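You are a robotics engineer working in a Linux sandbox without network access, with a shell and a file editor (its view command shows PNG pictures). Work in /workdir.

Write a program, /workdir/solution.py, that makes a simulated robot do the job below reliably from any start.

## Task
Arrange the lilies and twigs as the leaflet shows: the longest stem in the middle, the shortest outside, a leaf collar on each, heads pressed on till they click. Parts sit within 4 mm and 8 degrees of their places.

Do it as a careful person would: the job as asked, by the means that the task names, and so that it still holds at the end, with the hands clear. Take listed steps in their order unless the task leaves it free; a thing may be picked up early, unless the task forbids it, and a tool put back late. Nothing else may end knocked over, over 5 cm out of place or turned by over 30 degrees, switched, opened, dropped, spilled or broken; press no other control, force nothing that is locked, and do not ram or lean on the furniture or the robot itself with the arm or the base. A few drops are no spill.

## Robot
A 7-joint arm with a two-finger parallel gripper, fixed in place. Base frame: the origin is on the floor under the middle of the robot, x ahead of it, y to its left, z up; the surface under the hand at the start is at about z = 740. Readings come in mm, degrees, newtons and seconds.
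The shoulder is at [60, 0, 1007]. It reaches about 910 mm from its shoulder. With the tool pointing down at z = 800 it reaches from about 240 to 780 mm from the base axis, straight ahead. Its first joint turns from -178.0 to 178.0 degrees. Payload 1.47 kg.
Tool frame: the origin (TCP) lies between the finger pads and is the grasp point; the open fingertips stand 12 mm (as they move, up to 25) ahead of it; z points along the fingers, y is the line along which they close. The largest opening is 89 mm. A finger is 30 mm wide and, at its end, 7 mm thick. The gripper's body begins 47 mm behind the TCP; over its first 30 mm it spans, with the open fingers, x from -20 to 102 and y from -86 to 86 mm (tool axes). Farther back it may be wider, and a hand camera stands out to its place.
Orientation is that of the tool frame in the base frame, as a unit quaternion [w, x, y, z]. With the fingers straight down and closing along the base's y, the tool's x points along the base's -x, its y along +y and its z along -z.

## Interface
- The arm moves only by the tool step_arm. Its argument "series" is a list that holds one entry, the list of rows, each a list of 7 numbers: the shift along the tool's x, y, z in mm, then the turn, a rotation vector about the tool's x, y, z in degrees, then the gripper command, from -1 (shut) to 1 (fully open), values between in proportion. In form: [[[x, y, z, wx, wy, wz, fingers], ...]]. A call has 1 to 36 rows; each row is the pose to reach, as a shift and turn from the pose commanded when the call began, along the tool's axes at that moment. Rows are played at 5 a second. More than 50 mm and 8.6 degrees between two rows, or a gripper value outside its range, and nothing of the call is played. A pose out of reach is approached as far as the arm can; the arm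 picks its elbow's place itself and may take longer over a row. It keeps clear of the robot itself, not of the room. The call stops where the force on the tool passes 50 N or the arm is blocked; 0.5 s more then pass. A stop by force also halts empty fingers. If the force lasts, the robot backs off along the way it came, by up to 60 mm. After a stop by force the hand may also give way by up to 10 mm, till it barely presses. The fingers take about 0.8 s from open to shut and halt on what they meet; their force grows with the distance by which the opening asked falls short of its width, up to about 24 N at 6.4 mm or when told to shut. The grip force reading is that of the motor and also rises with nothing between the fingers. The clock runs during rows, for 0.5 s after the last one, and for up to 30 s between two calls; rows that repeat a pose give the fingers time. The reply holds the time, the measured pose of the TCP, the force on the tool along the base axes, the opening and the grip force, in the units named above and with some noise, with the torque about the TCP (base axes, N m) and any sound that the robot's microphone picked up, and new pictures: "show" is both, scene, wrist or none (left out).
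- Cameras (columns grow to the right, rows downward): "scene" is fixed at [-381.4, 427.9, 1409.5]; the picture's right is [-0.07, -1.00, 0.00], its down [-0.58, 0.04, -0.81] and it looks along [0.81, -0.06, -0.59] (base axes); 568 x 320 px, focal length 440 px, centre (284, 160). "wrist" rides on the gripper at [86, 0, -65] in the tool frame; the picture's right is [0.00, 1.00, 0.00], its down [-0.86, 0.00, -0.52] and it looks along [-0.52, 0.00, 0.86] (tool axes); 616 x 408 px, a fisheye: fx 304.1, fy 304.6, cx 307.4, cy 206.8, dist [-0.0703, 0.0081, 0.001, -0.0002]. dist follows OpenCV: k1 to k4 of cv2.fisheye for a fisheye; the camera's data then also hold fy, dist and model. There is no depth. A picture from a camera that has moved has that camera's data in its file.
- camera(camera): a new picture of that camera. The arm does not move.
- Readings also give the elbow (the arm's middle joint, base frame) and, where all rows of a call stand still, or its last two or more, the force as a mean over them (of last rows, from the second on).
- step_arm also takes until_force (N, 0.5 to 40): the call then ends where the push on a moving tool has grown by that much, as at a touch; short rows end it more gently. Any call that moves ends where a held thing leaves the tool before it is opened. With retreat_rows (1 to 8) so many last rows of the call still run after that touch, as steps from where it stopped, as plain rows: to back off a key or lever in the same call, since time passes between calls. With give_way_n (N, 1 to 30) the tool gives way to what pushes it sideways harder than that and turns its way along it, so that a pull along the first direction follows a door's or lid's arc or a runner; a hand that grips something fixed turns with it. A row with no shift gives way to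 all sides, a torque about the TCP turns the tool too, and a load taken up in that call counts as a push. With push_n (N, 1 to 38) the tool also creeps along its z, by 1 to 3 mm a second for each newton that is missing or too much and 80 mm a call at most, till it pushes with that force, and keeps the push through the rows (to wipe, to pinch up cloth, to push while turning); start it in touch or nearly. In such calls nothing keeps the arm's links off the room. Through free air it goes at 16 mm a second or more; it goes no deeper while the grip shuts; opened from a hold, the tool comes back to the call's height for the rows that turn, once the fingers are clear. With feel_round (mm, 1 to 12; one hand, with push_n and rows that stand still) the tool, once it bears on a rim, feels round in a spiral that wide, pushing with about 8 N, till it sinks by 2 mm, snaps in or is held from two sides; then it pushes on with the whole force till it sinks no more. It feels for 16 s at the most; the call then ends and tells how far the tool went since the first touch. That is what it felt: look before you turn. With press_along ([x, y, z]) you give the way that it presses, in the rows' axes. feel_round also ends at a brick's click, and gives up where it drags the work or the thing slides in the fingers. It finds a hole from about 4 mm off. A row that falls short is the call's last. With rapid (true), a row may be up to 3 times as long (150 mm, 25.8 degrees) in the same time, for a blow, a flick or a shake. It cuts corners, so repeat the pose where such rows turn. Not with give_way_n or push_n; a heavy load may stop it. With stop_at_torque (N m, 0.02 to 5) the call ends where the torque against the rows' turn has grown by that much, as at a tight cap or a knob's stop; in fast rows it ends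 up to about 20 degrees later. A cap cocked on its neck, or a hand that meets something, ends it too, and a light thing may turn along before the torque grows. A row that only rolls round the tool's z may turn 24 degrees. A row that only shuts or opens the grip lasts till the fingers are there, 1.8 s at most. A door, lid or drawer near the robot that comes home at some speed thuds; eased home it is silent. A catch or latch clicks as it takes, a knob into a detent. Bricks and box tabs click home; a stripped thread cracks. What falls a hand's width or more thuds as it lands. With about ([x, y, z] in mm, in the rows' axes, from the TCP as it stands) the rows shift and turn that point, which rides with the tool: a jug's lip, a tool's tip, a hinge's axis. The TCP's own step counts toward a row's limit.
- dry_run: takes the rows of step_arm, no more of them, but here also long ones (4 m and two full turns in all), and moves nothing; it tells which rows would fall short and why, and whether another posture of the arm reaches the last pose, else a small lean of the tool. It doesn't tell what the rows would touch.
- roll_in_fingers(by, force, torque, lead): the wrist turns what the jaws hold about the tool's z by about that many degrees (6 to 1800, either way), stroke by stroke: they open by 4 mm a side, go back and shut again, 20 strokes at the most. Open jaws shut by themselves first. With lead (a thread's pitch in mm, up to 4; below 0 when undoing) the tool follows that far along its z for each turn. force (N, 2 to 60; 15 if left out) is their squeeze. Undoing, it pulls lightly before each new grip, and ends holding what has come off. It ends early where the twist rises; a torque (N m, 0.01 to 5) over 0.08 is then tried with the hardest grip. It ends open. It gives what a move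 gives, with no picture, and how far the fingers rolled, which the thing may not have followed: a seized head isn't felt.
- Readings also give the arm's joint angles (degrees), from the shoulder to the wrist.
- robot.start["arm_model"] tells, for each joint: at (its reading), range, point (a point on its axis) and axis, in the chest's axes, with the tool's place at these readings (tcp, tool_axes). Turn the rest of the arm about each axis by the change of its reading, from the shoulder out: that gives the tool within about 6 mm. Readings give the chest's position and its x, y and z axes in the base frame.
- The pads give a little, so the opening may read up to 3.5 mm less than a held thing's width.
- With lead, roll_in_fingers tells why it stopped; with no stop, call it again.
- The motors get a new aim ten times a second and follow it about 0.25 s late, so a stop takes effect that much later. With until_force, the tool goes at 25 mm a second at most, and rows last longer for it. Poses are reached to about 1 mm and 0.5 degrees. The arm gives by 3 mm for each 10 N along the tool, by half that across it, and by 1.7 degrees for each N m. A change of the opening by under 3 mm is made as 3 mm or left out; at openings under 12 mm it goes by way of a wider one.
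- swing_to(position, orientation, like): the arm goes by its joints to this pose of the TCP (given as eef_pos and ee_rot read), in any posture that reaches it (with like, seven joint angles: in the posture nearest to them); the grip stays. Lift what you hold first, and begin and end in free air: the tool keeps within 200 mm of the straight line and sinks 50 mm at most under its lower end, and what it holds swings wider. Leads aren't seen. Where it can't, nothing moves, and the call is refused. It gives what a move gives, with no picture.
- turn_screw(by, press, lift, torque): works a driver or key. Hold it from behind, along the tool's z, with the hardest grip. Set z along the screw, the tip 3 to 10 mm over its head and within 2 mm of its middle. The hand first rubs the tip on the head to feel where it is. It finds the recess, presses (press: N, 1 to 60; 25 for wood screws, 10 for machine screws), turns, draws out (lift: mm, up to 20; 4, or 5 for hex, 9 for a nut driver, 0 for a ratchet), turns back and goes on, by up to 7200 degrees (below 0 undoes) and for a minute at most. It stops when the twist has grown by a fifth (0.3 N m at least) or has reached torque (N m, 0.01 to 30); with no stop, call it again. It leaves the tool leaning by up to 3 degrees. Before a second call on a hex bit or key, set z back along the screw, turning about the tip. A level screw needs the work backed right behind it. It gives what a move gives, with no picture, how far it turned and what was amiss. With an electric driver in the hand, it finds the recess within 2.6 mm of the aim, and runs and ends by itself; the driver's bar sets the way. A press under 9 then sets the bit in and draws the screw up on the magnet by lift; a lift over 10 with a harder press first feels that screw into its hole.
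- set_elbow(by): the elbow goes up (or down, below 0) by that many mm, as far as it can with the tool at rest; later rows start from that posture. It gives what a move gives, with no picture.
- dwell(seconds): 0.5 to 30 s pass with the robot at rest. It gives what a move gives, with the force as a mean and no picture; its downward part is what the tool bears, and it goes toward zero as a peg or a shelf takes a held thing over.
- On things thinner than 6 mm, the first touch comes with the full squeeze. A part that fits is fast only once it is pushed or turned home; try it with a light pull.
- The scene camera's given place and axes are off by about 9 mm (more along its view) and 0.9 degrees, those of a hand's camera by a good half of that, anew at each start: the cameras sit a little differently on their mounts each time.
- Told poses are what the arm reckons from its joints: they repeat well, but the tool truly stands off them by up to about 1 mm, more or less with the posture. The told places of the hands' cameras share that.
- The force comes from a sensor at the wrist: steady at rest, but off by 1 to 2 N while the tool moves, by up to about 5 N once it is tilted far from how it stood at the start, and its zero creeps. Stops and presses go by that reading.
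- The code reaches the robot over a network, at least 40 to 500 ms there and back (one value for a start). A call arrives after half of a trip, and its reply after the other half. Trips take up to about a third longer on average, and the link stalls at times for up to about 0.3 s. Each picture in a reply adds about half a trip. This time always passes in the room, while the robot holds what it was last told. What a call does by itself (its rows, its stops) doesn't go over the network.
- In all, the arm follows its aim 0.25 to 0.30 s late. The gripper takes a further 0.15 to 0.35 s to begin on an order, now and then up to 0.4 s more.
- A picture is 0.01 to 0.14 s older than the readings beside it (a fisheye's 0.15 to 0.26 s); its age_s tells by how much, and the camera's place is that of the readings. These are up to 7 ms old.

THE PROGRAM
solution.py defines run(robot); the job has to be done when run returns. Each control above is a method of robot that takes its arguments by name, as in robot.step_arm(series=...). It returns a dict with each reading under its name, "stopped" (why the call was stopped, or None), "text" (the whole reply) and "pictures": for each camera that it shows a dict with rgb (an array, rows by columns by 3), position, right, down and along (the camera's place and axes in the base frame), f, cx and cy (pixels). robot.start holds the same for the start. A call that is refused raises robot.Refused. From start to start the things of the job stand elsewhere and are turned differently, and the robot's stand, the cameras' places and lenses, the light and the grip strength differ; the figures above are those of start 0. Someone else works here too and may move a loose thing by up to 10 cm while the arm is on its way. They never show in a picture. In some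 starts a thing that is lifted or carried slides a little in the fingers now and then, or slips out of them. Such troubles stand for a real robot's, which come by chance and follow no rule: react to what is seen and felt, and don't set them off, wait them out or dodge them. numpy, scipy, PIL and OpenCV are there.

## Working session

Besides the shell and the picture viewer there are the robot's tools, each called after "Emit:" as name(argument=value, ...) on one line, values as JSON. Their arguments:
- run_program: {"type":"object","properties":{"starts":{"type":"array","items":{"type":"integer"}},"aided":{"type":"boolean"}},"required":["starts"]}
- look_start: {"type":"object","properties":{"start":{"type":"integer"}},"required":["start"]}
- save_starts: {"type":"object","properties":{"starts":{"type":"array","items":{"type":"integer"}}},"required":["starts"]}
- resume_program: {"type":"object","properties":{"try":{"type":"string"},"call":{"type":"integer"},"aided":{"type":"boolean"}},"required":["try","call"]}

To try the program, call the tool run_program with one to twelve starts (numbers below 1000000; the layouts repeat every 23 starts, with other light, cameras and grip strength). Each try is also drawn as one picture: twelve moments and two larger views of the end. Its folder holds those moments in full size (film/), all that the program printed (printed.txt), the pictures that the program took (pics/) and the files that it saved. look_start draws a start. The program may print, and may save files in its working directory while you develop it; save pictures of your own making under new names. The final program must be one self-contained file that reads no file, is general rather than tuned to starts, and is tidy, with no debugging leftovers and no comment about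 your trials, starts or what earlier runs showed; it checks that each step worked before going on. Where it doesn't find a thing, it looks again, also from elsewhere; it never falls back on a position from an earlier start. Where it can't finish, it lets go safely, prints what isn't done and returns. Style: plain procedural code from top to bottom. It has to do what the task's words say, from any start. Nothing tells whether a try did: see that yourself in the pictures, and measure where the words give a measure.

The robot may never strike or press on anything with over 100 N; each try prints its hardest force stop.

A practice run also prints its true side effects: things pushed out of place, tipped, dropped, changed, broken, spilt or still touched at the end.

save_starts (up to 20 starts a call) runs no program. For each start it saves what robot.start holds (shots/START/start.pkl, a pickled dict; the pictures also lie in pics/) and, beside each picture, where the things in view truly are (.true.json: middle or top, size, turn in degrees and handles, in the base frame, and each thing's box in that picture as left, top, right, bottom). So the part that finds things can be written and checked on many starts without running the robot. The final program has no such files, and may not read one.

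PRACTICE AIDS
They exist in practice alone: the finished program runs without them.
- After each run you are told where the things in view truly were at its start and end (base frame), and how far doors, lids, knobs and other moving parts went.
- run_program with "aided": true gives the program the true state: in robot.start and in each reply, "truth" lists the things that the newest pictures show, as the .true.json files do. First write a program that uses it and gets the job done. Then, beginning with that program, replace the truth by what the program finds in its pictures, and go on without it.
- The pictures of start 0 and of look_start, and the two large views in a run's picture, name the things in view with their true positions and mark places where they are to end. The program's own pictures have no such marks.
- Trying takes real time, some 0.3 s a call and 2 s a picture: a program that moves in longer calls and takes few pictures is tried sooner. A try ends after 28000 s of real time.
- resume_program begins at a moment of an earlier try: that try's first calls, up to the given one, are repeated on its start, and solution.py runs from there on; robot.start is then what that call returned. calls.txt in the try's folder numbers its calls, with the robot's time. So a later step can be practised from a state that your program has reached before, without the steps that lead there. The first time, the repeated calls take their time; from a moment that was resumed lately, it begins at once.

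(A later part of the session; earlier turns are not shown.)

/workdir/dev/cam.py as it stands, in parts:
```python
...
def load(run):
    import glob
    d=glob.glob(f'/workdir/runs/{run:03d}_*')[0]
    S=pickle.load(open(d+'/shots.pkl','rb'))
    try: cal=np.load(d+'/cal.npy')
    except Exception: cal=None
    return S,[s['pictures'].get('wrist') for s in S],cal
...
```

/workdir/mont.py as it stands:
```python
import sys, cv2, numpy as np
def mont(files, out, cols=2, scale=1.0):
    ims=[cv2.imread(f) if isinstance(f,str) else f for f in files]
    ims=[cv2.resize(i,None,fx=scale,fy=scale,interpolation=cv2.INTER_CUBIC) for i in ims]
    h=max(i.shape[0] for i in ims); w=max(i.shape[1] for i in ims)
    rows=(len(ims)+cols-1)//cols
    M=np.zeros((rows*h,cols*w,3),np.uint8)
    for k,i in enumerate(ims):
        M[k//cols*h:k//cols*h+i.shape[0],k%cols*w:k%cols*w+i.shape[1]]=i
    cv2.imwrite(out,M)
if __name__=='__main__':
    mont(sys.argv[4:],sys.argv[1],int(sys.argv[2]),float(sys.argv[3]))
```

```bash
cd /workdir; cat src/p5.py
```

```text
# ---------------------------------------------------------------- moving

def tool_pose():
    w, x, y, z = S.reading["ee_rot"]
    return pose_of(S.reading["eef_pos"], Rotation.from_quat([x, y, z, w]).as_matrix())


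def posture():
    return np.array(S.reading["joint angles"], float)


def note(reply):
    """Takes in the readings of a reply, and notices when the fingers have lost their part."""
    S.reading, S.gap = reply, reply["finger_gap"]
    S.clicked |= any(line.startswith("heard") and ("snap" in line or "click" in line)
                     for line in reply["text"].splitlines())
    log_reply(reply)  #D
    if S.load and (S.gap < 0.6 * S.load.grasp.width or "left" in (reply["stopped"] or "")):
        kind, S.load = S.load.kind, None
        S.last_seen.append(tool_pose()[:3, 3])
        raise Trouble(f"the {NAMES[kind]} slipped out of the fingers")


def play(step, pace=30, rest=0, **options):
    """Moves on from the commanded pose by this step in the tool's frame, pace mm in each row."""
    way = np.r_[step[:3, 3], rotation_vector(step)]
    count = min(int(max(norm(way[:3]), 5 * norm(way[3:])) / pace) + 1, 36 - rest)
    shares = np.minimum(np.arange(1, count + rest + 1) / count, 1)
    rows = [[*(share * way).tolist(), float(2 * S.order / FULL_GAP - 1)] for share in shares]
    note(S.robot.step_arm(series=[rows], **options))


def go(goal, pace=30, rest=1, **options):
    """Goes straight to the goal through free air."""
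    play(inv(tool_pose()) @ goal, pace, rest, **options)
    if S.reading["stopped"] or apart(tool_pose(), goal)[0] > 8:
        raise Trouble("the arm did not get where it was sent")


def feel_toward(goal, force, pace=3):
    """Goes gently toward the goal; tells whether it got there without meeting anything."""
    play(inv(tool_pose()) @ goal, pace, until_force=force)
    return not S.reading["stopped"]


def set_fingers(gap):
    S.order = gap
    play(np.eye(4), rest=3)


def straight_way(poses, joints, margin):
    """The posture at the end of a way that is free and within reach, or None."""
    if clearance(poses).min() < margin:
        return None
    for pose in poses[::-5][::-1]:
        after, reached = solve(pose[None], joints, 8)
        if not reached[0] or np.abs(after[0] - joints).max() > 35:
            return None
        joints = after[0]
    return joints if arm_distance(joints[None])[0] > 3 else None


def exits(pose, joints):
    """Straight ways from a pose out into free air: their lengths, corners and last postures."""
    margin, ways = min(clearance(pose[None])[0] - 1.5, 5), []
    inward = -unit(pose[:3, 3] * [1, 1, 0])
    for back in (0, 50):
        corner = pose @ shift(z=-back)
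        start = straight_way(line(pose, corner), joints, margin)
        for slant in (0, 0.7) if start is not None else ():
            here, reached = corner, start
            for rise in (0, 40, 90, 150, 220, 300):
                end = pose_of(rise * (UP + slant * inward)) @ corner
                here, reached = end, straight_way(line(here, end), reached, margin)
                if reached is None:
                    break
                if (rise or not slant) and clearance(end[None])[0] > 20:
                    ways.append((back + rise * (1 + slant), [corner] * bool(back) + [end], reached))
    return ways


def swing_is_free(start, end):
    joints = np.linspace(start, end, int(np.abs(end - start).max() / 2.5) + 2)
    for sample_every in (6, 1):
        tools = forward(joints[::sample_every])[0]
        if (clearance(tools).min() < 15 or arm_distance(joints[::sample_every]).min() < 15
                or norm(tools[:, :2, 3], axis=1).min() < 190):
            return False
    return True


def swing(pose, joints):
    """Goes by the joints to a pose, in pieces short enough to keep to the way that was checked."""
    start = posture()
    stages = np.linspace(start, joints, int(np.abs(joints - start).max() / 75) + 2)[1:]
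    for stage, like in zip([*forward(stages)[0][:-1], pose], stages):
        x, y, z, w = Rotation.from_matrix(stage[:3, :3]).as_quat().tolist()
        note(S.robot.swing_to(position=stage[:3, 3].tolist(), orientation=[w, x, y, z],
                              like=like.tolist()))
        if S.reading["stopped"]:
            raise Trouble("the arm was stopped on its way")


def route(goal, joints):
    """Rises as little as is needed, swings over and comes down at the goal, if there is a way."""
    ways_in = exits(goal, joints)
    pairs = sorted(((out, back) for out in exits(tool_pose(), posture()) for back in ways_in),
                   key=lambda pair: pair[0][0] + pair[1][0])
    for (_, out, start), (_, back, end) in pairs[:150]:
        if swing_is_free(start, end):
            for pose in out:
                if apart(tool_pose(), pose)[0] > 1:
                    go(pose, rest=0)
            try:
                swing(back[-1], end)
            except S.robot.Refused as refusal:
                log('refused', refusal, posture(), end)  #D
                return False
            for pose in [*back[-2::-1], goal]:
                if apart(tool_pose(), pose)[0] > 3:
                    go(pose, rest=0)
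            return True
    return False


def travel(goal, joints):
    """Brings the tool to the goal in about this posture, clear of all that is known."""
    here = tool_pose()
    distance, angle = apart(here, goal)
    if distance < 150 and angle < 45:
        margin = min(clearance(np.array([here, goal])).min() - 1.5, 5)
        reached = straight_way(line(here, goal), posture(), margin)
        if reached is not None and np.abs(reached - joints).max() < 60:
            return go(goal, rest=0) if distance + angle > 2 else None
    if route(goal, joints):
        return None
    for heading in (bearing(here[:3, 3]), bearing(unit(here[:3, 3]) + unit(goal[:3, 3])),
                    bearing(goal[:3, 3])):
        hub = turn(z=heading) @ shift(450, 0, S.table + 480) @ hand_axes(0, 0)
        hub_joints, cost = best_postures(hub[None, None])
        if np.isfinite(cost[0]) and route(hub, hub_joints[0]) and route(goal, joints):
            return None
    raise Trouble("there is no free way to the next place")


def back_away():
    """Draws the hand back from whatever it is near."""
    here = tool_pose()
    ends = [here @ shift(z=-45), shift(z=45) @ here, shift(z=30) @ here @ shift(z=-30)]
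    feel_toward(max(ends, key=lambda end: clearance(line(here, end)[1:]).clip(None, 8).mean()), 10, 5)


# ---------------------------------------------------------------- looking

def picture_at(pose):
    go(pose, rest=2, show="wrist")
    return S.reading["pictures"]["wrist"]


def look(pose):
    view = hand_view(picture_at(pose), S.gap)
    log_view(view)  #D
    return view


def look_twice(pose, base=32):
    """Views from the left and the right of a pose, as far apart as there is room for."""
    views, margin = [], min(clearance(pose[None])[0] - 1.5, 5)
    for side in (1, -1):
        here = tool_pose()
        for across, rise, back in ((1, 0, 0), (1, 30, 0), (1, 0, 30), (0.6, 0, 0), (0.5, 50, 0), (0, 0, 0)):
            trial = shift(z=rise) @ pose @ shift(0, side * across * base, -back)
            way = np.vstack([line(here, trial), line(trial, pose)])
            if not across or straight_way(way, posture(), margin) is not None:
                views.append(look(trial))
                break
    return views


def facing(point, heading, tilt, distance):
    """The tool's poses from which the camera has the point in the middle of its picture."""
    sight = S.camera[:3, 3] + np.multiply.outer(distance, S.camera[:3, 2])
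    return pose_of(point) @ hand_axes(heading, tilt) @ pose_of(-sight)


def visit(poses, costs):
    """Travels to the best of these poses that is free and within reach; None if there is none."""
    free = np.nonzero(clearance(poses) > 25)[0]
    free = free[np.argsort(costs[free])[:40]]
    if not len(free):
        return None
    joints, effort = best_postures(poses[free, None])
    for k in np.argsort(effort + costs[free])[:2]:
        if np.isfinite(effort[k]):
            try:
                travel(poses[free[k]], joints[k])
                return poses[free[k]]
            except Trouble:
                if S.reading["stopped"]:
                    raise
    return None


def look_around(point, distance, headings=(0,), tilt=20):
    """Pairs of views of a place, from about this far and from about these sides."""
    views = []
    for heading in headings:
        swerve, lean, farther = combinations([0, -25, 25, -50, 50], [0, -18, 18, 36], [0, 60, 130, 220])
        pose = visit(facing(point, bearing(point) + heading + swerve, tilt + lean, distance + farther),
                     0.4 * np.abs(swerve) + 0.6 * np.abs(lean) + 0.3 * farther)
        if pose is not None:
            views += look_twice(pose, distance / 5)
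    return views


def ring_pictures(offset):
    """Pictures looking down from two arcs over the table."""
    pictures = []
    for radius, pitch, inset, order in ((400, 34, 20, 1), (640, 24, 130, -1)):
        angles = np.arange(-120, 121, 5.0)
        angles = angles[depth_in(S.outline, radius * vectors(cos(angles), sin(angles), 0)) > inset]
        if not len(angles):
            continue
        angles = np.linspace(angles[0], angles[-1], int(np.ceil(np.ptp(angles) / pitch)) + 1)
        for angle in angles[::order] + offset * pitch:
            tilt = np.array([31, 20, 8, 42, 20])
            axes = hand_axes(angle, tilt) @ shift(*-S.camera[:3, 3])
            eyes = turn(z=angle) @ shift(radius - np.array([0, 0, 0, 0, 60]), 0, S.table + 450)
            pose = visit(pose_of(eyes[:, :3, 3]) @ axes, np.abs(tilt - 31.0) + [0, 0, 0, 0, 30])
            if pose is not None:
                pictures.append(picture_at(pose))
    return pictures


def outline_from_scene(picture):
    """A first outline of the table, from the fixed camera."""
    near = level_grid(tool_pose()[:3, 3], 300, 10, S.table).reshape(-1, 3)
    view = make_view(picture, (0, 0), np.eye(4))
    view.maps = np.array(chroma(picture["rgb"]), np.float32)
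    tints = sample(view, apply(inv(eye_of(view)), np.repeat(near[:, None], 3, 1)), [0, 1, 2])
    return find_table([make_view(picture, colour_cast([tints[np.isfinite(tints).all(1)].T]), np.eye(4))])


def find_fixtures(views):
    for name in FOOTPRINTS:
        pose = find_fixture(name, views, (500, 0), 800)
        if pose is not None:
            S.fixtures[name] = pose


def first_survey():
    """Learns the hand's camera, the table, the fixtures and the parts."""
    S.outline = outline_from_scene(S.robot.start["pictures"]["scene"])
    pictures = []
    for offset in (0, 0.4, -0.3):
        pictures += ring_pictures(offset)
        S.cast = colour_cast([np.array(chroma(p["rgb"]))[:, :250:3, 60:-60:3] for p in pictures])
        S.mount = calibrate(pictures)
        views = [hand_view(picture, S.gap) for picture in pictures]
        S.outline = find_table(views)
        find_fixtures(views)
        if len(S.fixtures) == len(FOOTPRINTS):
            break
    else:
        raise Trouble("the " + " and the ".join(set(FOOTPRINTS) - set(S.fixtures)) + " cannot be found")
    centre = S.fixtures["stand"][:3, 3]
    for heading, tilt in ((-70, 10), (0, 15), (70, 10)):
        swerve, distance = combinations([0, -20, 20], [390, 450, 520])
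        pose = visit(facing(centre, bearing(centre) + heading + swerve, tilt, distance),
                     np.abs(swerve) + 0.2 * distance)
        if pose is not None:
            pictures.append(picture_at(pose))
    S.mount = calibrate(pictures)
    views = [hand_view(picture, S.gap) for picture in pictures]
    stand = fit(SHAPES["stand"], S.fixtures["stand"], views, (2, 2, 4, 0, 0, 1))
    if abs(stand[2, 3] - S.table) > 4:
        S.table = stand[2, 3]
    find_fixtures(views)
    find_parts(views, np.array([450, 0, 0]), 950)
    S.floor = S.table
    log_world()  #D


def shows(views, point):
    """The views that have the point near, in the picture and not behind a fixture."""
    return [view for view in best_views(views, point, len(views))
            if norm(eye_of(view)[:3, 3] - point) < 520
            and solid_distance(np.linspace(point + 10 * UP, eye_of(view)[:3, 3], 40)).min() > 0]


def is_gone(part, views):
    """Whether the views show plainly that the part is not where it was."""
    shape, pose = SHAPES[part.kind], place_of(part)
    views = shows(views, middle_of(part))[:4]
    if len(views) < 2 or max(match(shape, pose, [view])[0] for view in views) > 0.3:
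        return False
    views = without(views, [other for other in S.parts if other is not part])
    return match(shape, pose, views)[1] > 0.45 and refit(part.kind, pose, views, 2, 4)[1] < 0.27


def check_fixtures(views):
    """Finds again any fixture that the views show to have been moved."""
    for name in ("stand", "rack", "board"):
        before = S.fixtures[name]
        near = shows(views, point_of(before, z=HEIGHTS[name]))
        score, seen = match(SHAPES[name], before, near)
        if seen < 0.4 or score > 0.3:
            continue
        log('fixture doubt', name, score, seen)  #D
        after = find_fixture(name, look_around(before[:3, 3], 430, (0, 50)), before[:3, 3], 150)
        if after is not None and apart(before, after)[0] > 4:
            carried = [part for part in S.parts if part.step is None
                       and over_fixture(name, middle_of(part)[None])[0]]
            for part in carried:
                part.pose = after @ inv(before) @ part.pose
            S.fixtures[name] = after
            raise Trouble(f"the {name} has been moved")


def review(views, centre, radius=170):
    """Brings what is known of the loose parts round a place up to date."""
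    for part in [part for part in S.parts if part.step is None]:
        distance = norm((middle_of(part) - centre)[:2])
        if distance < radius and is_gone(part, views):
            log('gone', part.kind, middle_of(part))  #D
            S.parts = [other for other in S.parts if other is not part]
            S.last_seen.append(middle_of(part))
    if any(map(missing, NAMES)):
        find_parts(views, centre, radius + 40)


def search(kind):
    """Looks for a part whose whereabouts are not known: where one was lost, then all over."""
    while S.last_seen and missing(kind):
        point = np.r_[S.last_seen.pop()[:2], S.table + 20]
        for distance, headings, radius in ((330, (0,), 200), (420, (-55, 55), 330)):
            if missing(kind):
                review(look_around(point, distance, headings), point, radius)
    for offset in (0.4, 0, -0.3):
        if missing(kind):
            views = [hand_view(picture, S.gap) for picture in ring_pictures(offset)]
            review(views, np.array([450, 0, 0]), 950)
```

```bash
cd /workdir; cat src/p6.py; cat dev/off.py dev/t6.py
```

```text
# ---------------------------------------------------------------- choosing grasps and places

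def grasp_table(part):
    """Rows of: height on the axis, heading, tilt, roll, that point's x and z in the tool, width,
    opening, how far the grasp may be raised off the table, and cost."""
    def tip_crossing(tilt):
        return np.sign(tilt) * min(0, 15 - 32 * sin(abs(tilt)))

    kind, rows = part.kind, []
    if kind in RODS and part.pose[2, 2] < 0.7:
        length, up = 2 * SHAPES[kind].middle, bearing(part.pose[2, :3])
        heights = [49] if kind == "twig" else [h for h in (length - 25, length - 75) if h > 45]
        for height, tilt, swerve in product(heights, (-100, -90, -80, 80, 90, 100), (0, -10, 10)):
            rows.append((height, up + 180 * (tilt > 0) + swerve, tilt, 0, 0, 17, 6, 20, 6,
                         abs(swerve) + 10 * (tilt > 0)))
    elif kind == "twig":
        for pair, tilt, side in product(range(3), (0, 12, 24, 35, 45, 55, -12, -24, -35), (90, -90)):
            rows.append((182 - 17 * pair, 131.25 - 137.5 * pair + side, tilt, 0, tip_crossing(tilt),
                         24.4, 6.7, 30, 0, 0.8 * abs(tilt) + 10 * pair))
    elif kind in STEM_LENGTH:
        for heading, tilt in product(range(0, 360, 15), (0, 15, 30, 45, -15, -30)):
            rows.append((STEM_LENGTH[kind] - 34, heading, tilt, 0, tip_crossing(tilt), 24.4, 6, 24, 0,
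                         0.8 * abs(tilt)))
    elif kind == "collar":
        for heading, tilt, roll in product((0, 180), range(-45, 46, 15), (0, -15, 15, -30, 30)):
            inset = min(15, 3.5 / (np.tan(np.radians(abs(tilt))) + 1e-6))
            crossing = np.sign(tilt) * (inset / cos(tilt) - 15)
            rows.append((1.3 + 3.5 * bool(tilt), heading, tilt, roll, crossing, 24.4, 14, 25,
                         4 + abs(roll) / 4.5, 0.7 * abs(tilt) + 1.2 * abs(roll)))
        for heading, tilt, x in product((90, -90), range(-180, 180, 15), (0, -9, 9)):
            rows.append((28.3, heading, tilt, 0, x, 3, 83.5, FULL_GAP, 5, 60 + abs(x)))
    else:
        for heading, tilt in product(range(0, 360, 30), (-25, -35, -45, -55, -65, -75, -90, -105, -12,
                                                         0, 20, 40, 60, 75, 90, 105, 120)):
            across_tips = heading % 60 == 30
            rows.append((61.5, heading, tilt, 0, 0, 12 if across_tips else 6, 56 if across_tips else 49.6,
                         68 if across_tips else 62, 4, 0.5 * abs(tilt + 40) + 10 * (not across_tips)))
        for heading, tilt, x in product(range(0, 360, 30), range(-165, 181, 30), (0, -9, 9)):
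            rows.append((9, heading, tilt, 0, x, 17, 13.6, 25, 4, 90))
    return np.array(rows, float)


def crowding(distance):
    """The cost of coming this near to something; infinite where it would be touched."""
    return np.where(distance > 0.3, 60 / (1 + np.maximum(distance, 0)), np.inf)


def sweep_distance(poses, gap, balls):
    """For each series of poses (m, k, 4, 4), the hand's least distance from the spheres;
    below zero where it would meet a solid."""
    flat = poses.reshape(-1, 4, 4)
    distance = np.where(hand_distance(flat, gap) > 0.5, ball_distance(flat, gap, balls), -1)
    return distance.reshape(len(poses), -1).min(1)


def feasible_grasps(part):
    """The grasps by which the part can be taken as it lies, the cheapest first."""
    table, own = grasp_table(part), SHAPES[part.kind].balls
    height, heading, tilt, roll, x, z, width, opening, slack, cost = table.T
    square = shift(z=height) @ hand_axes(heading, tilt) @ shift(-x, 0, -z)
    tools = part.pose @ shift(z=height) @ turn(x=roll) @ shift(z=-height) @ square
    others, lift, cost = obstacles(part), np.zeros(len(table)), cost.copy()
    cost[(tools[:, 2, 2] > -0.3)] = np.inf
    for shut, wide in set(zip(width, opening)):
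        group = np.nonzero((width == shut) & np.isfinite(cost))[0]
        corners = np.vstack([vectors(*combinations([-15, 15], [-gap / 2 - 6.5, gap / 2 + 6.5],
                                                   [fingertip(gap)])) for gap in (shut, wide)])
        tips = apply(tools[group], corners)
        lift[group] = np.maximum(0, 1.3 + (support_height(tips) - tips[..., 2]).max(1, initial=-9))
        cost[group[lift[group] > slack[group] + 1e-3]] = np.inf
        cost[group[ball_distance(square[group], shut + 1, own) < -1.5]] = np.inf
        group = group[np.isfinite(cost[group])]
        if len(group):
            tools[group] = shift(z=lift[group]) @ tools[group]
            way_in = tools[group, None] @ shift(z=-np.array([0, 8, 18, 30, 45, 70]))
            way_up = shift(z=np.array([0, 15, 35, 60])) @ tools[group, None]
            target = moved_balls(part.pose, own, -1)
            cost[group] += crowding(np.minimum.reduce([
                sweep_distance(way_in, wide, np.vstack([others, target])),
                sweep_distance(way_up, shut, others),
                sweep_distance(tools[group, None], (shut + wide) / 2, others)]))
    chosen = np.argsort(cost)[:min(90, np.isfinite(cost).sum())]
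    if not len(chosen):
        return []
    tools = tools[chosen]
    joints, effort = best_postures(np.stack([tools @ shift(z=-70), tools, shift(z=55) @ tools], 1))
    grasps = []
    for k, tool, q, total in zip(chosen, tools, joints, effort + cost[chosen] + 2 * lift[chosen]):
        upright = shift(z=height[k] + lift[k]) @ turn(x=-roll[k]) @ shift(z=-height[k] - lift[k])
        grasps.append(Record(tool=tool, joints=q, cost=total, width=width[k], opening=opening[k],
                             in_hand=inv(upright @ inv(part.pose) @ tool),
                             pivot=shift(z=height[k]) @ turn(z=heading[k]),
                             style=(height[k], tilt[k], x[k], z[k], round(lift[k] / 3))))
    log_grasps(part, table, cost, grasps, chosen)  #D
    return sorted((grasp for grasp in grasps if np.isfinite(grasp.cost)), key=lambda g: g.cost)


def stem_in(socket):
    return next((part for part in S.parts if part.step is not None and part.kind in RODS
                 and STEPS[part.step][1] == socket), None)


def nominal_pose(step):
    """Where the part of this step belongs, on its stem as that stands or in its socket."""
    kind, socket, direction = STEPS[step]
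    stand = S.fixtures["stand"]
    if kind in RODS:
        return stand @ S.sockets[socket]
    stem = stem_in(socket)
    top = place_of(stem) @ shift(z=STEM_LENGTH[stem.kind])
    along = (inv(top) @ stand @ turn(z=direction))[:3, 0]
    return top @ turn(z=bearing(along)) @ shift(z=-COLLAR_DROP if kind == "collar" else -HEAD_DEPTH)


def places_for(step):
    """The poses at which the part of this step may be let go.

    way is the direction from which it comes in, and entry how far along that it first engages."""
    kind = STEPS[step][0]
    if kind in RODS:
        spin, short = combinations(np.arange(0, 360, 15), [0, 13])
        entry, cost = SOCKET_DEPTH - short, 3.0 * short
    elif kind == "collar":
        spin, short = combinations([0, 180], [0, 10, 22, 36])
        entry, cost = COLLAR_DROP - short, 2.0 * short
    else:
        spin, short = combinations(np.arange(0, 360, 15), [0])
        entry, cost = HEAD_DEPTH - short, 70.0 * (spin % 60 > 0)
    poses = nominal_pose(step) @ shift(z=short) @ turn(z=spin)
    return Record(poses=poses, way=poses[0, :3, 2], entry=entry, cost=cost)


def resting_places(part):
    """Poses on free spots of the table, from which a head or a collar is easy to take."""
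    grid = level_grid((400, 0), 700, 20, S.table).reshape(-1, 3)
    reach = norm(grid[:, :2], axis=1)
    grid = grid[(reach > 330) & (reach < 680) & (support_height(grid) == S.table)
                & ~over_fixture("leaflet", grid, 90) & (depth_in(S.outline, grid) > 70)]
    room = cKDTree(obstacles(part)[:, :2]).query(grid[:, :2])[0]
    merit = np.minimum(room, 130) - 0.03 * norm(grid - middle_of(part), axis=1)
    if part.kind == "collar":
        yaw, lean, spin = combinations([0, -35, 35, -70, 70], [0, -12, 12], [0, 180])
        rest = turn(z=yaw) @ shift(z=0.13 * np.abs(lean)) @ turn(x=lean) @ turn(z=spin)
    else:
        yaw, lean, spin = combinations([0, -50, 50, -100, 100], [0], np.arange(30, 390, 60))
        rest = turn(z=180 + yaw) @ shift(-30, 0, 6.5) @ turn(y=73.5) @ turn(z=spin)
    poses, costs = [], []
    while len(poses) < 3 and len(grid):
        spot, best = grid[merit.argmax()], merit.max()
        poses.append(pose_of(spot + UP) @ turn(z=bearing(spot)) @ rest)
        costs.append(130 - best + 0.2 * np.abs(yaw) + np.abs(lean))
        grid, merit = [values[norm(grid - spot, axis=1) > 120] for values in (grid, merit)]
    if not poses:
        raise Trouble("there is no free spot on the table")
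    costs = np.concatenate(costs)
    return Record(poses=np.vstack(poses), way=UP, entry=0 * costs, cost=costs)


def plan_put(part, grasp, in_hand, places):
    """The best of the places for a part that is held like this, or None."""
    tools, balls = places.poses @ inv(in_hand), obstacles(part)
    heights = np.outer(places.entry, [0, 0.25, 0.5, 0.75, 1, 1, 1]) + [0, 0, 0, 0, 0, 20, 45]
    way_in = pose_of(heights[..., None] * places.way) @ tools[:, None]
    cost = places.cost + 0.1 * apart(tool_pose(), tools)[1] * (
        norm(tools[:, :3, 3] - tool_pose()[:3, 3], axis=1) < 150)
    live = np.nonzero(tools[:, 2, 2] < 0.25)[0]
    if len(live):
        live = live[hand_distance(tools[live], grasp.opening) > 0.5]
    if not len(live):
        return None
    distance = np.minimum.reduce([
        sweep_distance(way_in[live], grasp.width, balls),
        sweep_distance(tools[live, None], grasp.opening, balls),
        load_distance(way_in[live, -1], Record(kind=part.kind, in_hand=in_hand), balls) + 2])
    ways_out = np.stack([tools[live, None] @ shift(z=-np.array([8, 18, 30, 45, 60])),
                         pose_of(np.outer([8, 18, 30, 45, 60], places.way)) @ tools[live, None]])
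    out = np.array([sweep_distance(way, grasp.opening, balls) for way in ways_out])
    cost = cost[live] + crowding(np.minimum(distance, out.max(0)))
    chosen = np.argsort(cost)[:min(16, np.isfinite(cost).sum())]
    if not len(chosen):
        return None
    joints, effort = best_postures(way_in[live[chosen]][:, [-1, 0]])
    best = np.argmin(effort + cost[chosen])
    if not np.isfinite(effort[best]):
        return None
    k, index = chosen[best], live[chosen[best]]
    return Record(pose=places.poses[index], way=places.way, entry=places.entry[index],
                  hover=way_in[index, -1], joints=joints[best], cost=effort[best] + cost[k],
                  along_tool=out[0, k] >= min(out[1, k], 4))


def plan_grasp(part, places, suits=None, previous=None):
    """The grasp that is best for both taking the part and putting it at one of the places."""
    grasps = [grasp for grasp in feasible_grasps(part) if not suits or suits(grasp)]
    for grasp in grasps:
        grasp.cost += 40 * part.tried.count(grasp.style)
        if previous is not None:
            grasp.cost += min(15, apart(previous.tool, grasp.tool)[1])
    puts, best, least = {}, None, np.inf
    for grasp in sorted(grasps, key=lambda g: g.cost):
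        if grasp.cost + min([np.inf] + list(puts.values())) * 0.5 > least and best or len(puts) > 25:
            break
        if grasp.style not in puts:
            plan = plan_put(part, grasp, grasp.in_hand, places)
            puts[grasp.style] = plan.cost if plan else np.inf
        if grasp.cost + puts[grasp.style] < least:
            best, least = grasp, grasp.cost + puts[grasp.style]
    log('plan', part.kind, middle_of(part), 'n', len(grasps), best and (np.array(best.style), best.width, '%.0f+%.0f' % (best.cost, least - best.cost), best.joints))  #D
    return best
import sys,time,importlib; sys.path[:0]=['/workdir/dev','/workdir']
import glob,pickle
from cam import survey,load
from mont import mont
for f in sorted(glob.glob('/workdir/src/p?.py')): exec(compile(open(f).read(),f,'exec'))
np.set_printoptions(precision=2, suppress=True, linewidth=170)
import os; DEBUG=os.environ.get("D")
def log(*a):
    if DEBUG: print(*a)
def log_grasps(*a): pass
S.load=None; S.floor=740
def rpose(r):
    w,x,y,z=r['ee_rot']; return pose_of(r['eef_pos'],Rotation.from_quat([x,y,z,w]).as_matrix())
def setup(shots,cal=True):
    shots=[r for r in shots if 'wrist' in r['pictures']]
    pics=[r['pictures']['wrist'] for r in shots]
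    S.camera=inv(rpose(shots[0]))@told_eye(pics[0]); S.cast=colour_cast([np.array(chroma(p['rgb']))[:,:250:3,60:-60:3] for p in pics])
    S.mount=calibrate(pics) if cal is True else shift(*cal[:3])@turn(*cal[3:])
    return [hand_view(p,r['finger_gap']) for p,r in zip(pics,shots)]
def vec6(T): return np.r_[T[:3,3],rotation_vector(T)]
def draw(view,items,centre=None,size=60,out=300):
    c=centre if centre is not None else point_of(items[0][1],z=SHAPES[items[0][0]].middle)
    E=inv(eye_of(view)); l=apply(E,[c]); u,v=[float(a[0]) for a in to_pixels(view.lens,l)]; h=size*304/norm(l); k=out/(2*h)
    M=np.array([[k,0,-(u-h)*k],[0,k,-(v-h)*k]])
    im=cv2.warpAffine(np.ascontiguousarray(view.lens['rgb'][...,::-1]),M,(out,out),flags=cv2.INTER_CUBIC)
    im=np.clip(im*1.25,0,255).astype(np.uint8)
    for kind,pose in items:
        a,b,col,_=outline(SHAPES[kind],inv(E@pose)[:3,3]); p=apply(E@pose,(a+b)[:len(a)//2]/2)
        for x,y in zip(*to_pixels(view.lens,p)): cv2.circle(im,(int(round((x-u+h)*k*16)),int(round((y-v+h)*k*16))),16,(0,0,255),-1,cv2.LINE_AA,4)
    return im
def maps_im(view):
    m=np.nan_to_num(view.maps,nan=0); col=np.array([[120,60,20],[0,200,0],[0,55,130],[255,255,255],[0,230,255],[0,0,0],[30,70,110],[255,0,255],[0,0,0]])
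    im=np.clip(np.einsum('kij,kc->ijc',m,col),0,255).astype(np.uint8); im[np.isnan(view.maps[0])]=(0,0,90); return im
exec(open('/workdir/dev/off.py').read())
from cam import start
def fake(s):
    st=start(s); S.arm=arm_model(st); S.reading=st; S.gap=88.8; S.table=740; S.camera=inv(rpose(st))@told_eye(st['pictures']['wrist'])
    S.fixtures,S.parts,S.outline=pickle.load(open(f'/workdir/dev/world{s}.pkl','rb')); S.sockets=list(SOCKETS)
    for p in S.parts: p.tried=[]
if __name__=='__main__':
  for s in map(int,sys.argv[1:]):
    fake(s); out=[]; t=time.time()
    for step,(kind,sock,_) in enumerate(STEPS):
        c=sorted([p for p in S.parts if p.kind==kind and p.step is None],key=lambda p:norm(middle_of(p)[:2]))
        pl=places_for(step); suits=(lambda g:g.width>40 and -80<g.style[1]<-20) if kind in HEADS else (lambda g:g.width<20)
        for p in c:
            g=plan_grasp(p,pl,suits)
            if g: break
        if g:
            pp=plan_put(p,g,g.in_hand,pl); tag='%s%+d:%.0f+%.0f'%(kind[0],g.style[1],g.cost,pp.cost)
            if kind=='collar' and pp.entry<50: tag+='(e%.0f)'%pp.entry
        else:
            p=c[0]; g=plan_grasp(p,resting_places(p)) if kind not in RODS else None
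            tag='%s:%s r%.0f'%(kind[0],'RELOC%+d w%.0f'%(g.style[1],g.width) if g else 'NONE!',norm(middle_of(p)[:2]))
        out.append(tag); p.pose=inv(S.fixtures['stand'])@nominal_pose(step); p.step=step
    print(s,' '.join(out),'t%.0f'%(time.time()-t),flush=True)
```

View /workdir/start0/pics/000_scene.png

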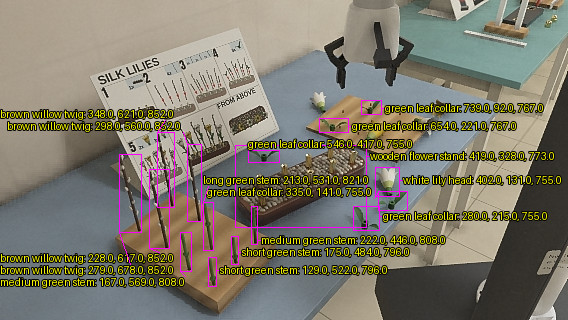

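```bash
cd /workdir; ls; ls runs 2>/dev/null | tail; cat dev/cam.py | head -72; cat dev/t1.py; cat shots/0/pics/*scene.true.json | head -c 2500
```

```text
dev
mont.py
pics
runs
shots
solution.py
src
start0
tab.py
v
011_start15
011_start16
011_start17
011_start18
011_start19
011_start20
011_start21
011_start22
012_start5
013_start5
import numpy as np, cv2, pickle, json
from scipy.spatial.transform import Rotation as Rot
np.set_printoptions(precision=2, suppress=True, linewidth=170)
def camR(pic):
    M=np.column_stack([pic['right'],pic['down'],pic['along']]); u,_,v=np.linalg.svd(M); return u@v
def proj_c(pic,X):
    X=np.asarray(X,float)
    if 'dist' not in pic: return np.stack([pic['f']*X[...,0]/X[...,2]+pic['cx'],pic['f']*X[...,1]/X[...,2]+pic['cy']],-1)
    r=np.hypot(X[...,0],X[...,1])+1e-12; t=np.arctan2(r,X[...,2]); k=pic['dist']; t2=t*t
    d=t*(1+t2*(k[0]+t2*(k[1]+t2*(k[2]+t2*k[3]))))/r
    return np.stack([pic['f']*X[...,0]*d+pic['cx'],pic['fy']*X[...,1]*d+pic['cy']],-1)
def ray_c(pic,uv):
    uv=np.asarray(uv,float)
    x=(uv[...,0]-pic['cx'])/pic['f']; y=(uv[...,1]-pic['cy'])/pic.get('fy',pic['f'])
    if 'dist' not in pic:
        v=np.stack([x,y,np.ones_like(x)],-1); return v/np.linalg.norm(v,axis=-1,keepdims=True)
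    d=np.hypot(x,y)+1e-12; t=d.copy(); k=pic['dist']
    for _ in range(12):
        t2=t*t; t=d/(1+t2*(k[0]+t2*(k[1]+t2*(k[2]+t2*k[3]))))
    return np.stack([x/d*np.sin(t),y/d*np.sin(t),np.cos(t)],-1)
def campose(pic,cal=None):
    R=camR(pic); p=np.array(pic['position'],float)
    if cal is not None: p=p+R@cal[:3]; R=R@Rot.from_rotvec(cal[3:6],degrees=True).as_matrix()
    return p,R
def proj(pic,X,cal=None):
    p,R=campose(pic,cal); return proj_c(pic,(np.asarray(X,float)-p)@R)
def ortho(pic,o,ex,ey,w,h,s=2,cal=None):
    a,b=np.meshgrid((np.arange(int(w*s))+.5)/s-w/2,(np.arange(int(h*s))+.5)/s-h/2)
    X=np.asarray(o,float)+a[...,None]*np.asarray(ex,float)+b[...,None]*np.asarray(ey,float)
    uv=proj(pic,X,cal).astype(np.float32)
    return cv2.remap(np.ascontiguousarray(pic['rgb'][...,::-1]),uv[...,0],uv[...,1],cv2.INTER_CUBIC)
def truth(s):
    T={}
    for c in ['scene','wrist']:
        for x in json.load(open(f'/workdir/shots/{s}/pics/000_{c}.true.json'))['things']: T[(x['name'],tuple(x['centre']))]=x
    return list(T.values())
def start(s): return pickle.load(open(f'/workdir/shots/{s}/start.pkl','rb'))
def load(run):
    import glob
    d=glob.glob(f'/workdir/runs/{run:03d}_*')[0]
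    S=pickle.load(open(d+'/shots.pkl','rb'))
    try: cal=np.load(d+'/cal.npy')
    except Exception: cal=None
    return S,[s['pictures'].get('wrist') for s in S],cal
def grid(im,w,h,s,step=10,x0=0,y0=0,flipy=True):
    im=im.copy(); ov=im.copy()
    for a in np.arange(np.ceil((x0-w/2)/step)*step,x0+w/2,step):
        u=int(round((a-x0+w/2)*s-.5)); cv2.line(ov,(u,0),(u,im.shape[0]),(0,0,255),1); cv2.putText(im,'%d'%a,(u+1,10),0,.35,(0,255,255),1)
    for b in np.arange(np.ceil((y0-h/2)/step)*step,y0+h/2,step):
        v=int(round(((y0-b) +h/2)*s-.5)); cv2.line(ov,(0,v),(im.shape[1],v),(0,0,255),1); cv2.putText(im,'%d'%b,(0,v-1),0,.35,(0,255,255),1)
    return cv2.addWeighted(im,.75,ov,.25,0)
def side(pic,cal,o,ex,w,h,s,step=10,up=(0,0,1),y0=None,x0=0,gain=1):
    im=ortho(pic,o,ex,-np.asarray(up,float),w,h,s,cal)
    im=np.clip(im*float(gain),0,255).astype(np.uint8)
    return grid(im,w,h,s,step,x0,o[2] if y0 is None else y0)
def hv(a): a=np.radians(a); return np.array([np.cos(a),np.sin(a),0])
TC=np.column_stack([[0,1,0],[-0.8552,0,-0.5184],[-0.5184,0,0.8552]])
def toolpose(pic):
    R=camR(pic)@TC.T; return np.array(pic['position'])-R@np.array([86.45,0.25,-63.85]),R
def tri(pa,ra,pb,rb):
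    n=np.cross(ra,rb); t=pb-pa; nn=(n*n).sum(-1)
    sa=(np.cross(t,rb)*n).sum(-1)/nn; sb=(np.cross(t,ra)*n).sum(-1)/nn
    A=pa+ra*sa[...,None]; B=pb+rb*sb[...,None]
    return (A+B)/2,np.linalg.norm(A-B,axis=-1),np.sqrt(nn)
def survey(s):
    import glob
    d=[x for x in sorted(glob.glob(f'/workdir/runs/0??_start{s}')) if 9<=int(x.split('/')[-1][:3])<=11][0]
    S=pickle.load(open(d+'/shots.pkl','rb')); T=[]
    for r in S:
        for t in r['truth']:
            if not any(t['name']==o['name'] and np.linalg.norm(np.subtract(t['centre'],o['centre']))<12 for o in T): T.append(t)
    return S,T
exec(open('/workdir/dev/off.py').read())
import os
def prep(s):
    sh,T=survey(s); f=f'/workdir/dev/cal{s}.npy'
    V=setup(sh,np.load(f) if os.path.exists(f) else True); np.save(f,vec6(S.mount))
    S.table=740; S.fixtures={}; S.parts=[]; S.outline=find_table(V)
    return V,T
NAME={'twig':'twig','long':'long','medium':'medium','short':'short','collar':'collar','white':'white','yellow':'yellow'}
if __name__=='__main__':
  for s in map(int,sys.argv[1:]):
    t=time.time(); V,T=prep(s)
    for n in ('board','rack','stand','leaflet'):
        S.fixtures[n]=find_fixture(n,V,(500,0),800)
    t1=time.time()
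    st=[x for x in T if 'stand' in x['name']][0]; P=S.fixtures['stand']
    find_parts(V,np.array([450,0,0]),950)
    err={}
    for x in T:
        k=[k for k in NAME if k in x['name']]
        if not k: continue
        k=k[0]; c={'twig':106.5,'collar':15.3,'white':31.5,'yellow':31.5}.get(k) or STEM_LENGTH[k]/2
        d=min([norm(point_of(p.pose,z=c)-x['centre']) for p in S.parts if p.kind==k]+[999]); err[k]=max(err.get(k,0),d)
    print(s,'fix',' '.join('%.2f'%match(SHAPES[n],p,best_views(V,p[:3,3],6))[0] for n,p in S.fixtures.items()),'stand',P[:2,3]-st['centre'][:2],'%.1f'%((bearing(P[:3,0])-st['yaw']+180)%360-180),'miss',{k:missing(k) for k in NAME if missing(k)},
      'err',' '.join('%s %.1f'%(k[0],e) for k,e in err.items()),'min',' '.join('%s %.2f'%(k[0],min([p.score for p in S.parts if p.kind==k]+[9])) for k in NAME),'t %.0f %.0f'%(t1-t,time.time()-t1),flush=True)
    pickle.dump((S.fixtures,S.parts,S.outline),open(f'/workdir/dev/world{s}.pkl','wb'))
{"time_s": 0.0, "things": [{"name": "wooden flower stand", "centre": [419.0, 328.0, 773.0], "size": [330.0, 105.0, 67.0], "yaw": -60.0, "tilt": 0, "foot_top_z": [740.0, 807.0], "box": [235, 145, 366, 227]}, {"name": "short green stem", "centre": [129.0, 522.0, 796.0], "size": [11.0, 11.0, 100.0], "yaw": -39.0, "tilt": 0, "foot_top_z": [746.0, 846.0], "box": [208, 257, 216, 286]}, {"name": "green leaf collar", "centre": [335.0, 141.0, 755.0], "size": [84.0, 15.0, 31.0], "yaw": -64.0, "tilt": 0, "foot_top_z": [740.0, 771.0], "box": [378, 191, 407, 210]}, {"name": "medium green stem", "centre": [167.0, 569.0, 808.0], "size": [11.0, 11.0, 125.0], "yaw": -39.0, "tilt": 0, "foot_top_z": [746.0, 871.0], "box": [180, 232, 191, 271]}, {"name": "green leaf collar", "centre": [280.0, 215.0, 755.0], "size": [84.0, 15.0, 31.0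], "yaw": -155.0, "tilt": 0, "foot_top_z": [740.0, 771.0], "box": [353, 206, 379, 230]}, {"name": "long green stem", "centre": [213.0, 531.0, 821.0], "size": [11.0, 11.0, 150.0], "yaw": -39.0, "tilt": 0, "foot_top_z": [746.0, 896.0], "box": [203, 202, 213, 250]}, {"name": "green leaf collar", "centre": [739.0, 92.0, 767.0], "size": [84.0, 15.0, 31.0], "yaw": -59.0, "tilt": 0, "foot_top_z": [752.0, 783.0], "box": [361, 100, 381, 114]}, {"name": "medium green stem", "centre": [222.0, 446.0, 808.0], "size": [11.0, 11.0, 125.0], "yaw": -39.0, "tilt": 0, "foot_top_z": [746.0, 871.0], "box": [251, 206, 257, 244]}, {"name": "green leaf collar", "centre": [546.0, 417.0, 755.0], "size": [84.0, 15.0, 31.0], "yaw": 83.0, "tilt": 0, "foot_top_z": [740.0, 771.0], "box": [248, 150, 279, 162]}, {"name": "short green stem", "centre": [175.0, 484.0, 796.0], "size": [11.0, 11.0, 100.0], "yaw": -39.0, "tilt": 0, "foot_top_z": [746.0, 846.0], "box": [231, 236, 238, 264]}, {"name": "green leaf collar", "centre": [654.0, 221.0, 767.0], "size": [84.0, 15.0, 31.0], "yaw": 67.0, "tilt": 0, "foot_top_z": [752.0, 783.0], "box": [319, 118, 348, 132]}, {"name": "brown willow twig", "centre": [228.0, 617.0, 852.0], "size": [18.0, 18.0, 213.0], "yaw": -39.0, "tilt": 1, "foot_top_z": [746.0, 959.0], "box": [149, 169, 169, 248]}, {"name": "brown willow twig", "centre": [298.0, 560.0, 852.0], "size": [18.0, 18.0, 213.0], "yaw": -39.0, "tilt": 1, "foot_top_z": [746.0, 959.0], "box": [187, 144, 201, 221]}, {"name": "brown willow twig", "centre": [279.0, 678.0, 852.0], "size": [18.0, 18.0, 213.0], "yaw": -39.0, "tilt": 1, "foot_top_z": [746.0, 959.0], "box": [119, 154, 141, 232]}, {"n
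```

```bash
cd /workdir; df -h . | tail -1; ls runs/013_start5 runs/013_start5/pics | head -40; cat runs/013_start5/pics/$(ls runs/013_start5/pics | grep json | head -1) | head -c 700; echo; head -20 runs/013_start5/calls.txt | cut -c1-200; python - <<'E'
import pickle
S=pickle.load(open('/workdir/runs/013_start5/shots.pkl','rb'))
print(S[3]['text']); print(S[3]['truth'][:2]); print(S[3]['pictures']['wrist'].keys())
E
```

```text
/dev/vda        252G  2.0G   80G   3% /
runs/013_start5:
calls.txt
film
film.png
pics
printed.txt
shots.pkl
solution.py

runs/013_start5/pics:
000_scene.json
000_scene.png
000_wrist.json
000_wrist.png
002_wrist.json
002_wrist.png
006_wrist.json
006_wrist.png
007_wrist.json
007_wrist.png
008_wrist.json
008_wrist.png
025_wrist.json
025_wrist.png
027_wrist.json
027_wrist.png
030_wrist.json
030_wrist.png
032_wrist.json
032_wrist.png
034_scene.json
034_scene.png
034_wrist.json
034_wrist.png
052_wrist.json
052_wrist.png
055_scene.json
055_scene.png
055_wrist.json
055_wrist.png
{"position": [11.7, 125.0, 2144.5], "right": [-0.5798, -0.8148, 0.0], "down": [-0.7502, 0.5338, -0.3902], "along": [0.3179, -0.2262, -0.9207], "f": 439.6, "cx": 284.0, "cy": 160.0, "age_s": 0.103}
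1 3.7 s swing_to
2 5.6 s step_arm
3 10.7 s step_arm
4 11.9 s step_arm
5 14.8 s step_arm
6 16.4 s step_arm
7 18.1 s step_arm
8 20.7 s step_arm
9 22.1 s step_arm
10 24.4 s swing_to
11 32.6 s step_arm
12 35.2 s step_arm
13 37.1 s step_arm
14 39.3 s swing_to
15 40.8 s step_arm
16 42.9 s step_arm
17 45.7 s step_arm
18 47.3 s step_arm
19 50.0 s swing_to
20 51.9 s step_arm
t: 16.4
eef_pos: [528.8, 113.9, 969.2]
ee_rot: [-0.009, 0.991, 0.135, 0.001]
force: [-0.8, 2.4, -0.7]
mean force: [-1.09, 2.66, -0.69]
torque: [0.48, 0.17, 0.0]
finger_gap: 14.4
grasp_force: 28.4
joint angles: [19.6, 2.3, -6.5, 114.0, 1.4, 63.5, -3.0]
elbow: [122.0, 15.9, 1298.0]
joints allow a turn about the tool's z of: [170.0, -170.0]
chest position: [-0.1, -0.0, 1006.9]
chest axes: [[1.0, 0.0, 0.0], [0.0, 1.0, -0.0001], [0.0, 0.0001, 1.0]]
[{'name': 'wooden flower stand', 'centre': [364.0, -133.0, 773.0], 'size': [330.0, 105.0, 67.0], 'yaw': -69.0, 'tilt': 0, 'foot_top_z': [740.0, 807.0]}, {'name': 'short green stem', 'centre': [356.0, 280.0, 796.0], 'size': [11.0, 11.0, 100.0], 'yaw': -108.0, 'tilt': 0, 'foot_top_z': [746.0, 846.0]}]
dict_keys(['position', 'right', 'down', 'along', 'f', 'cx', 'cy', 'fy', 'dist', 'model', 'age_s', 'rgb'])
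```

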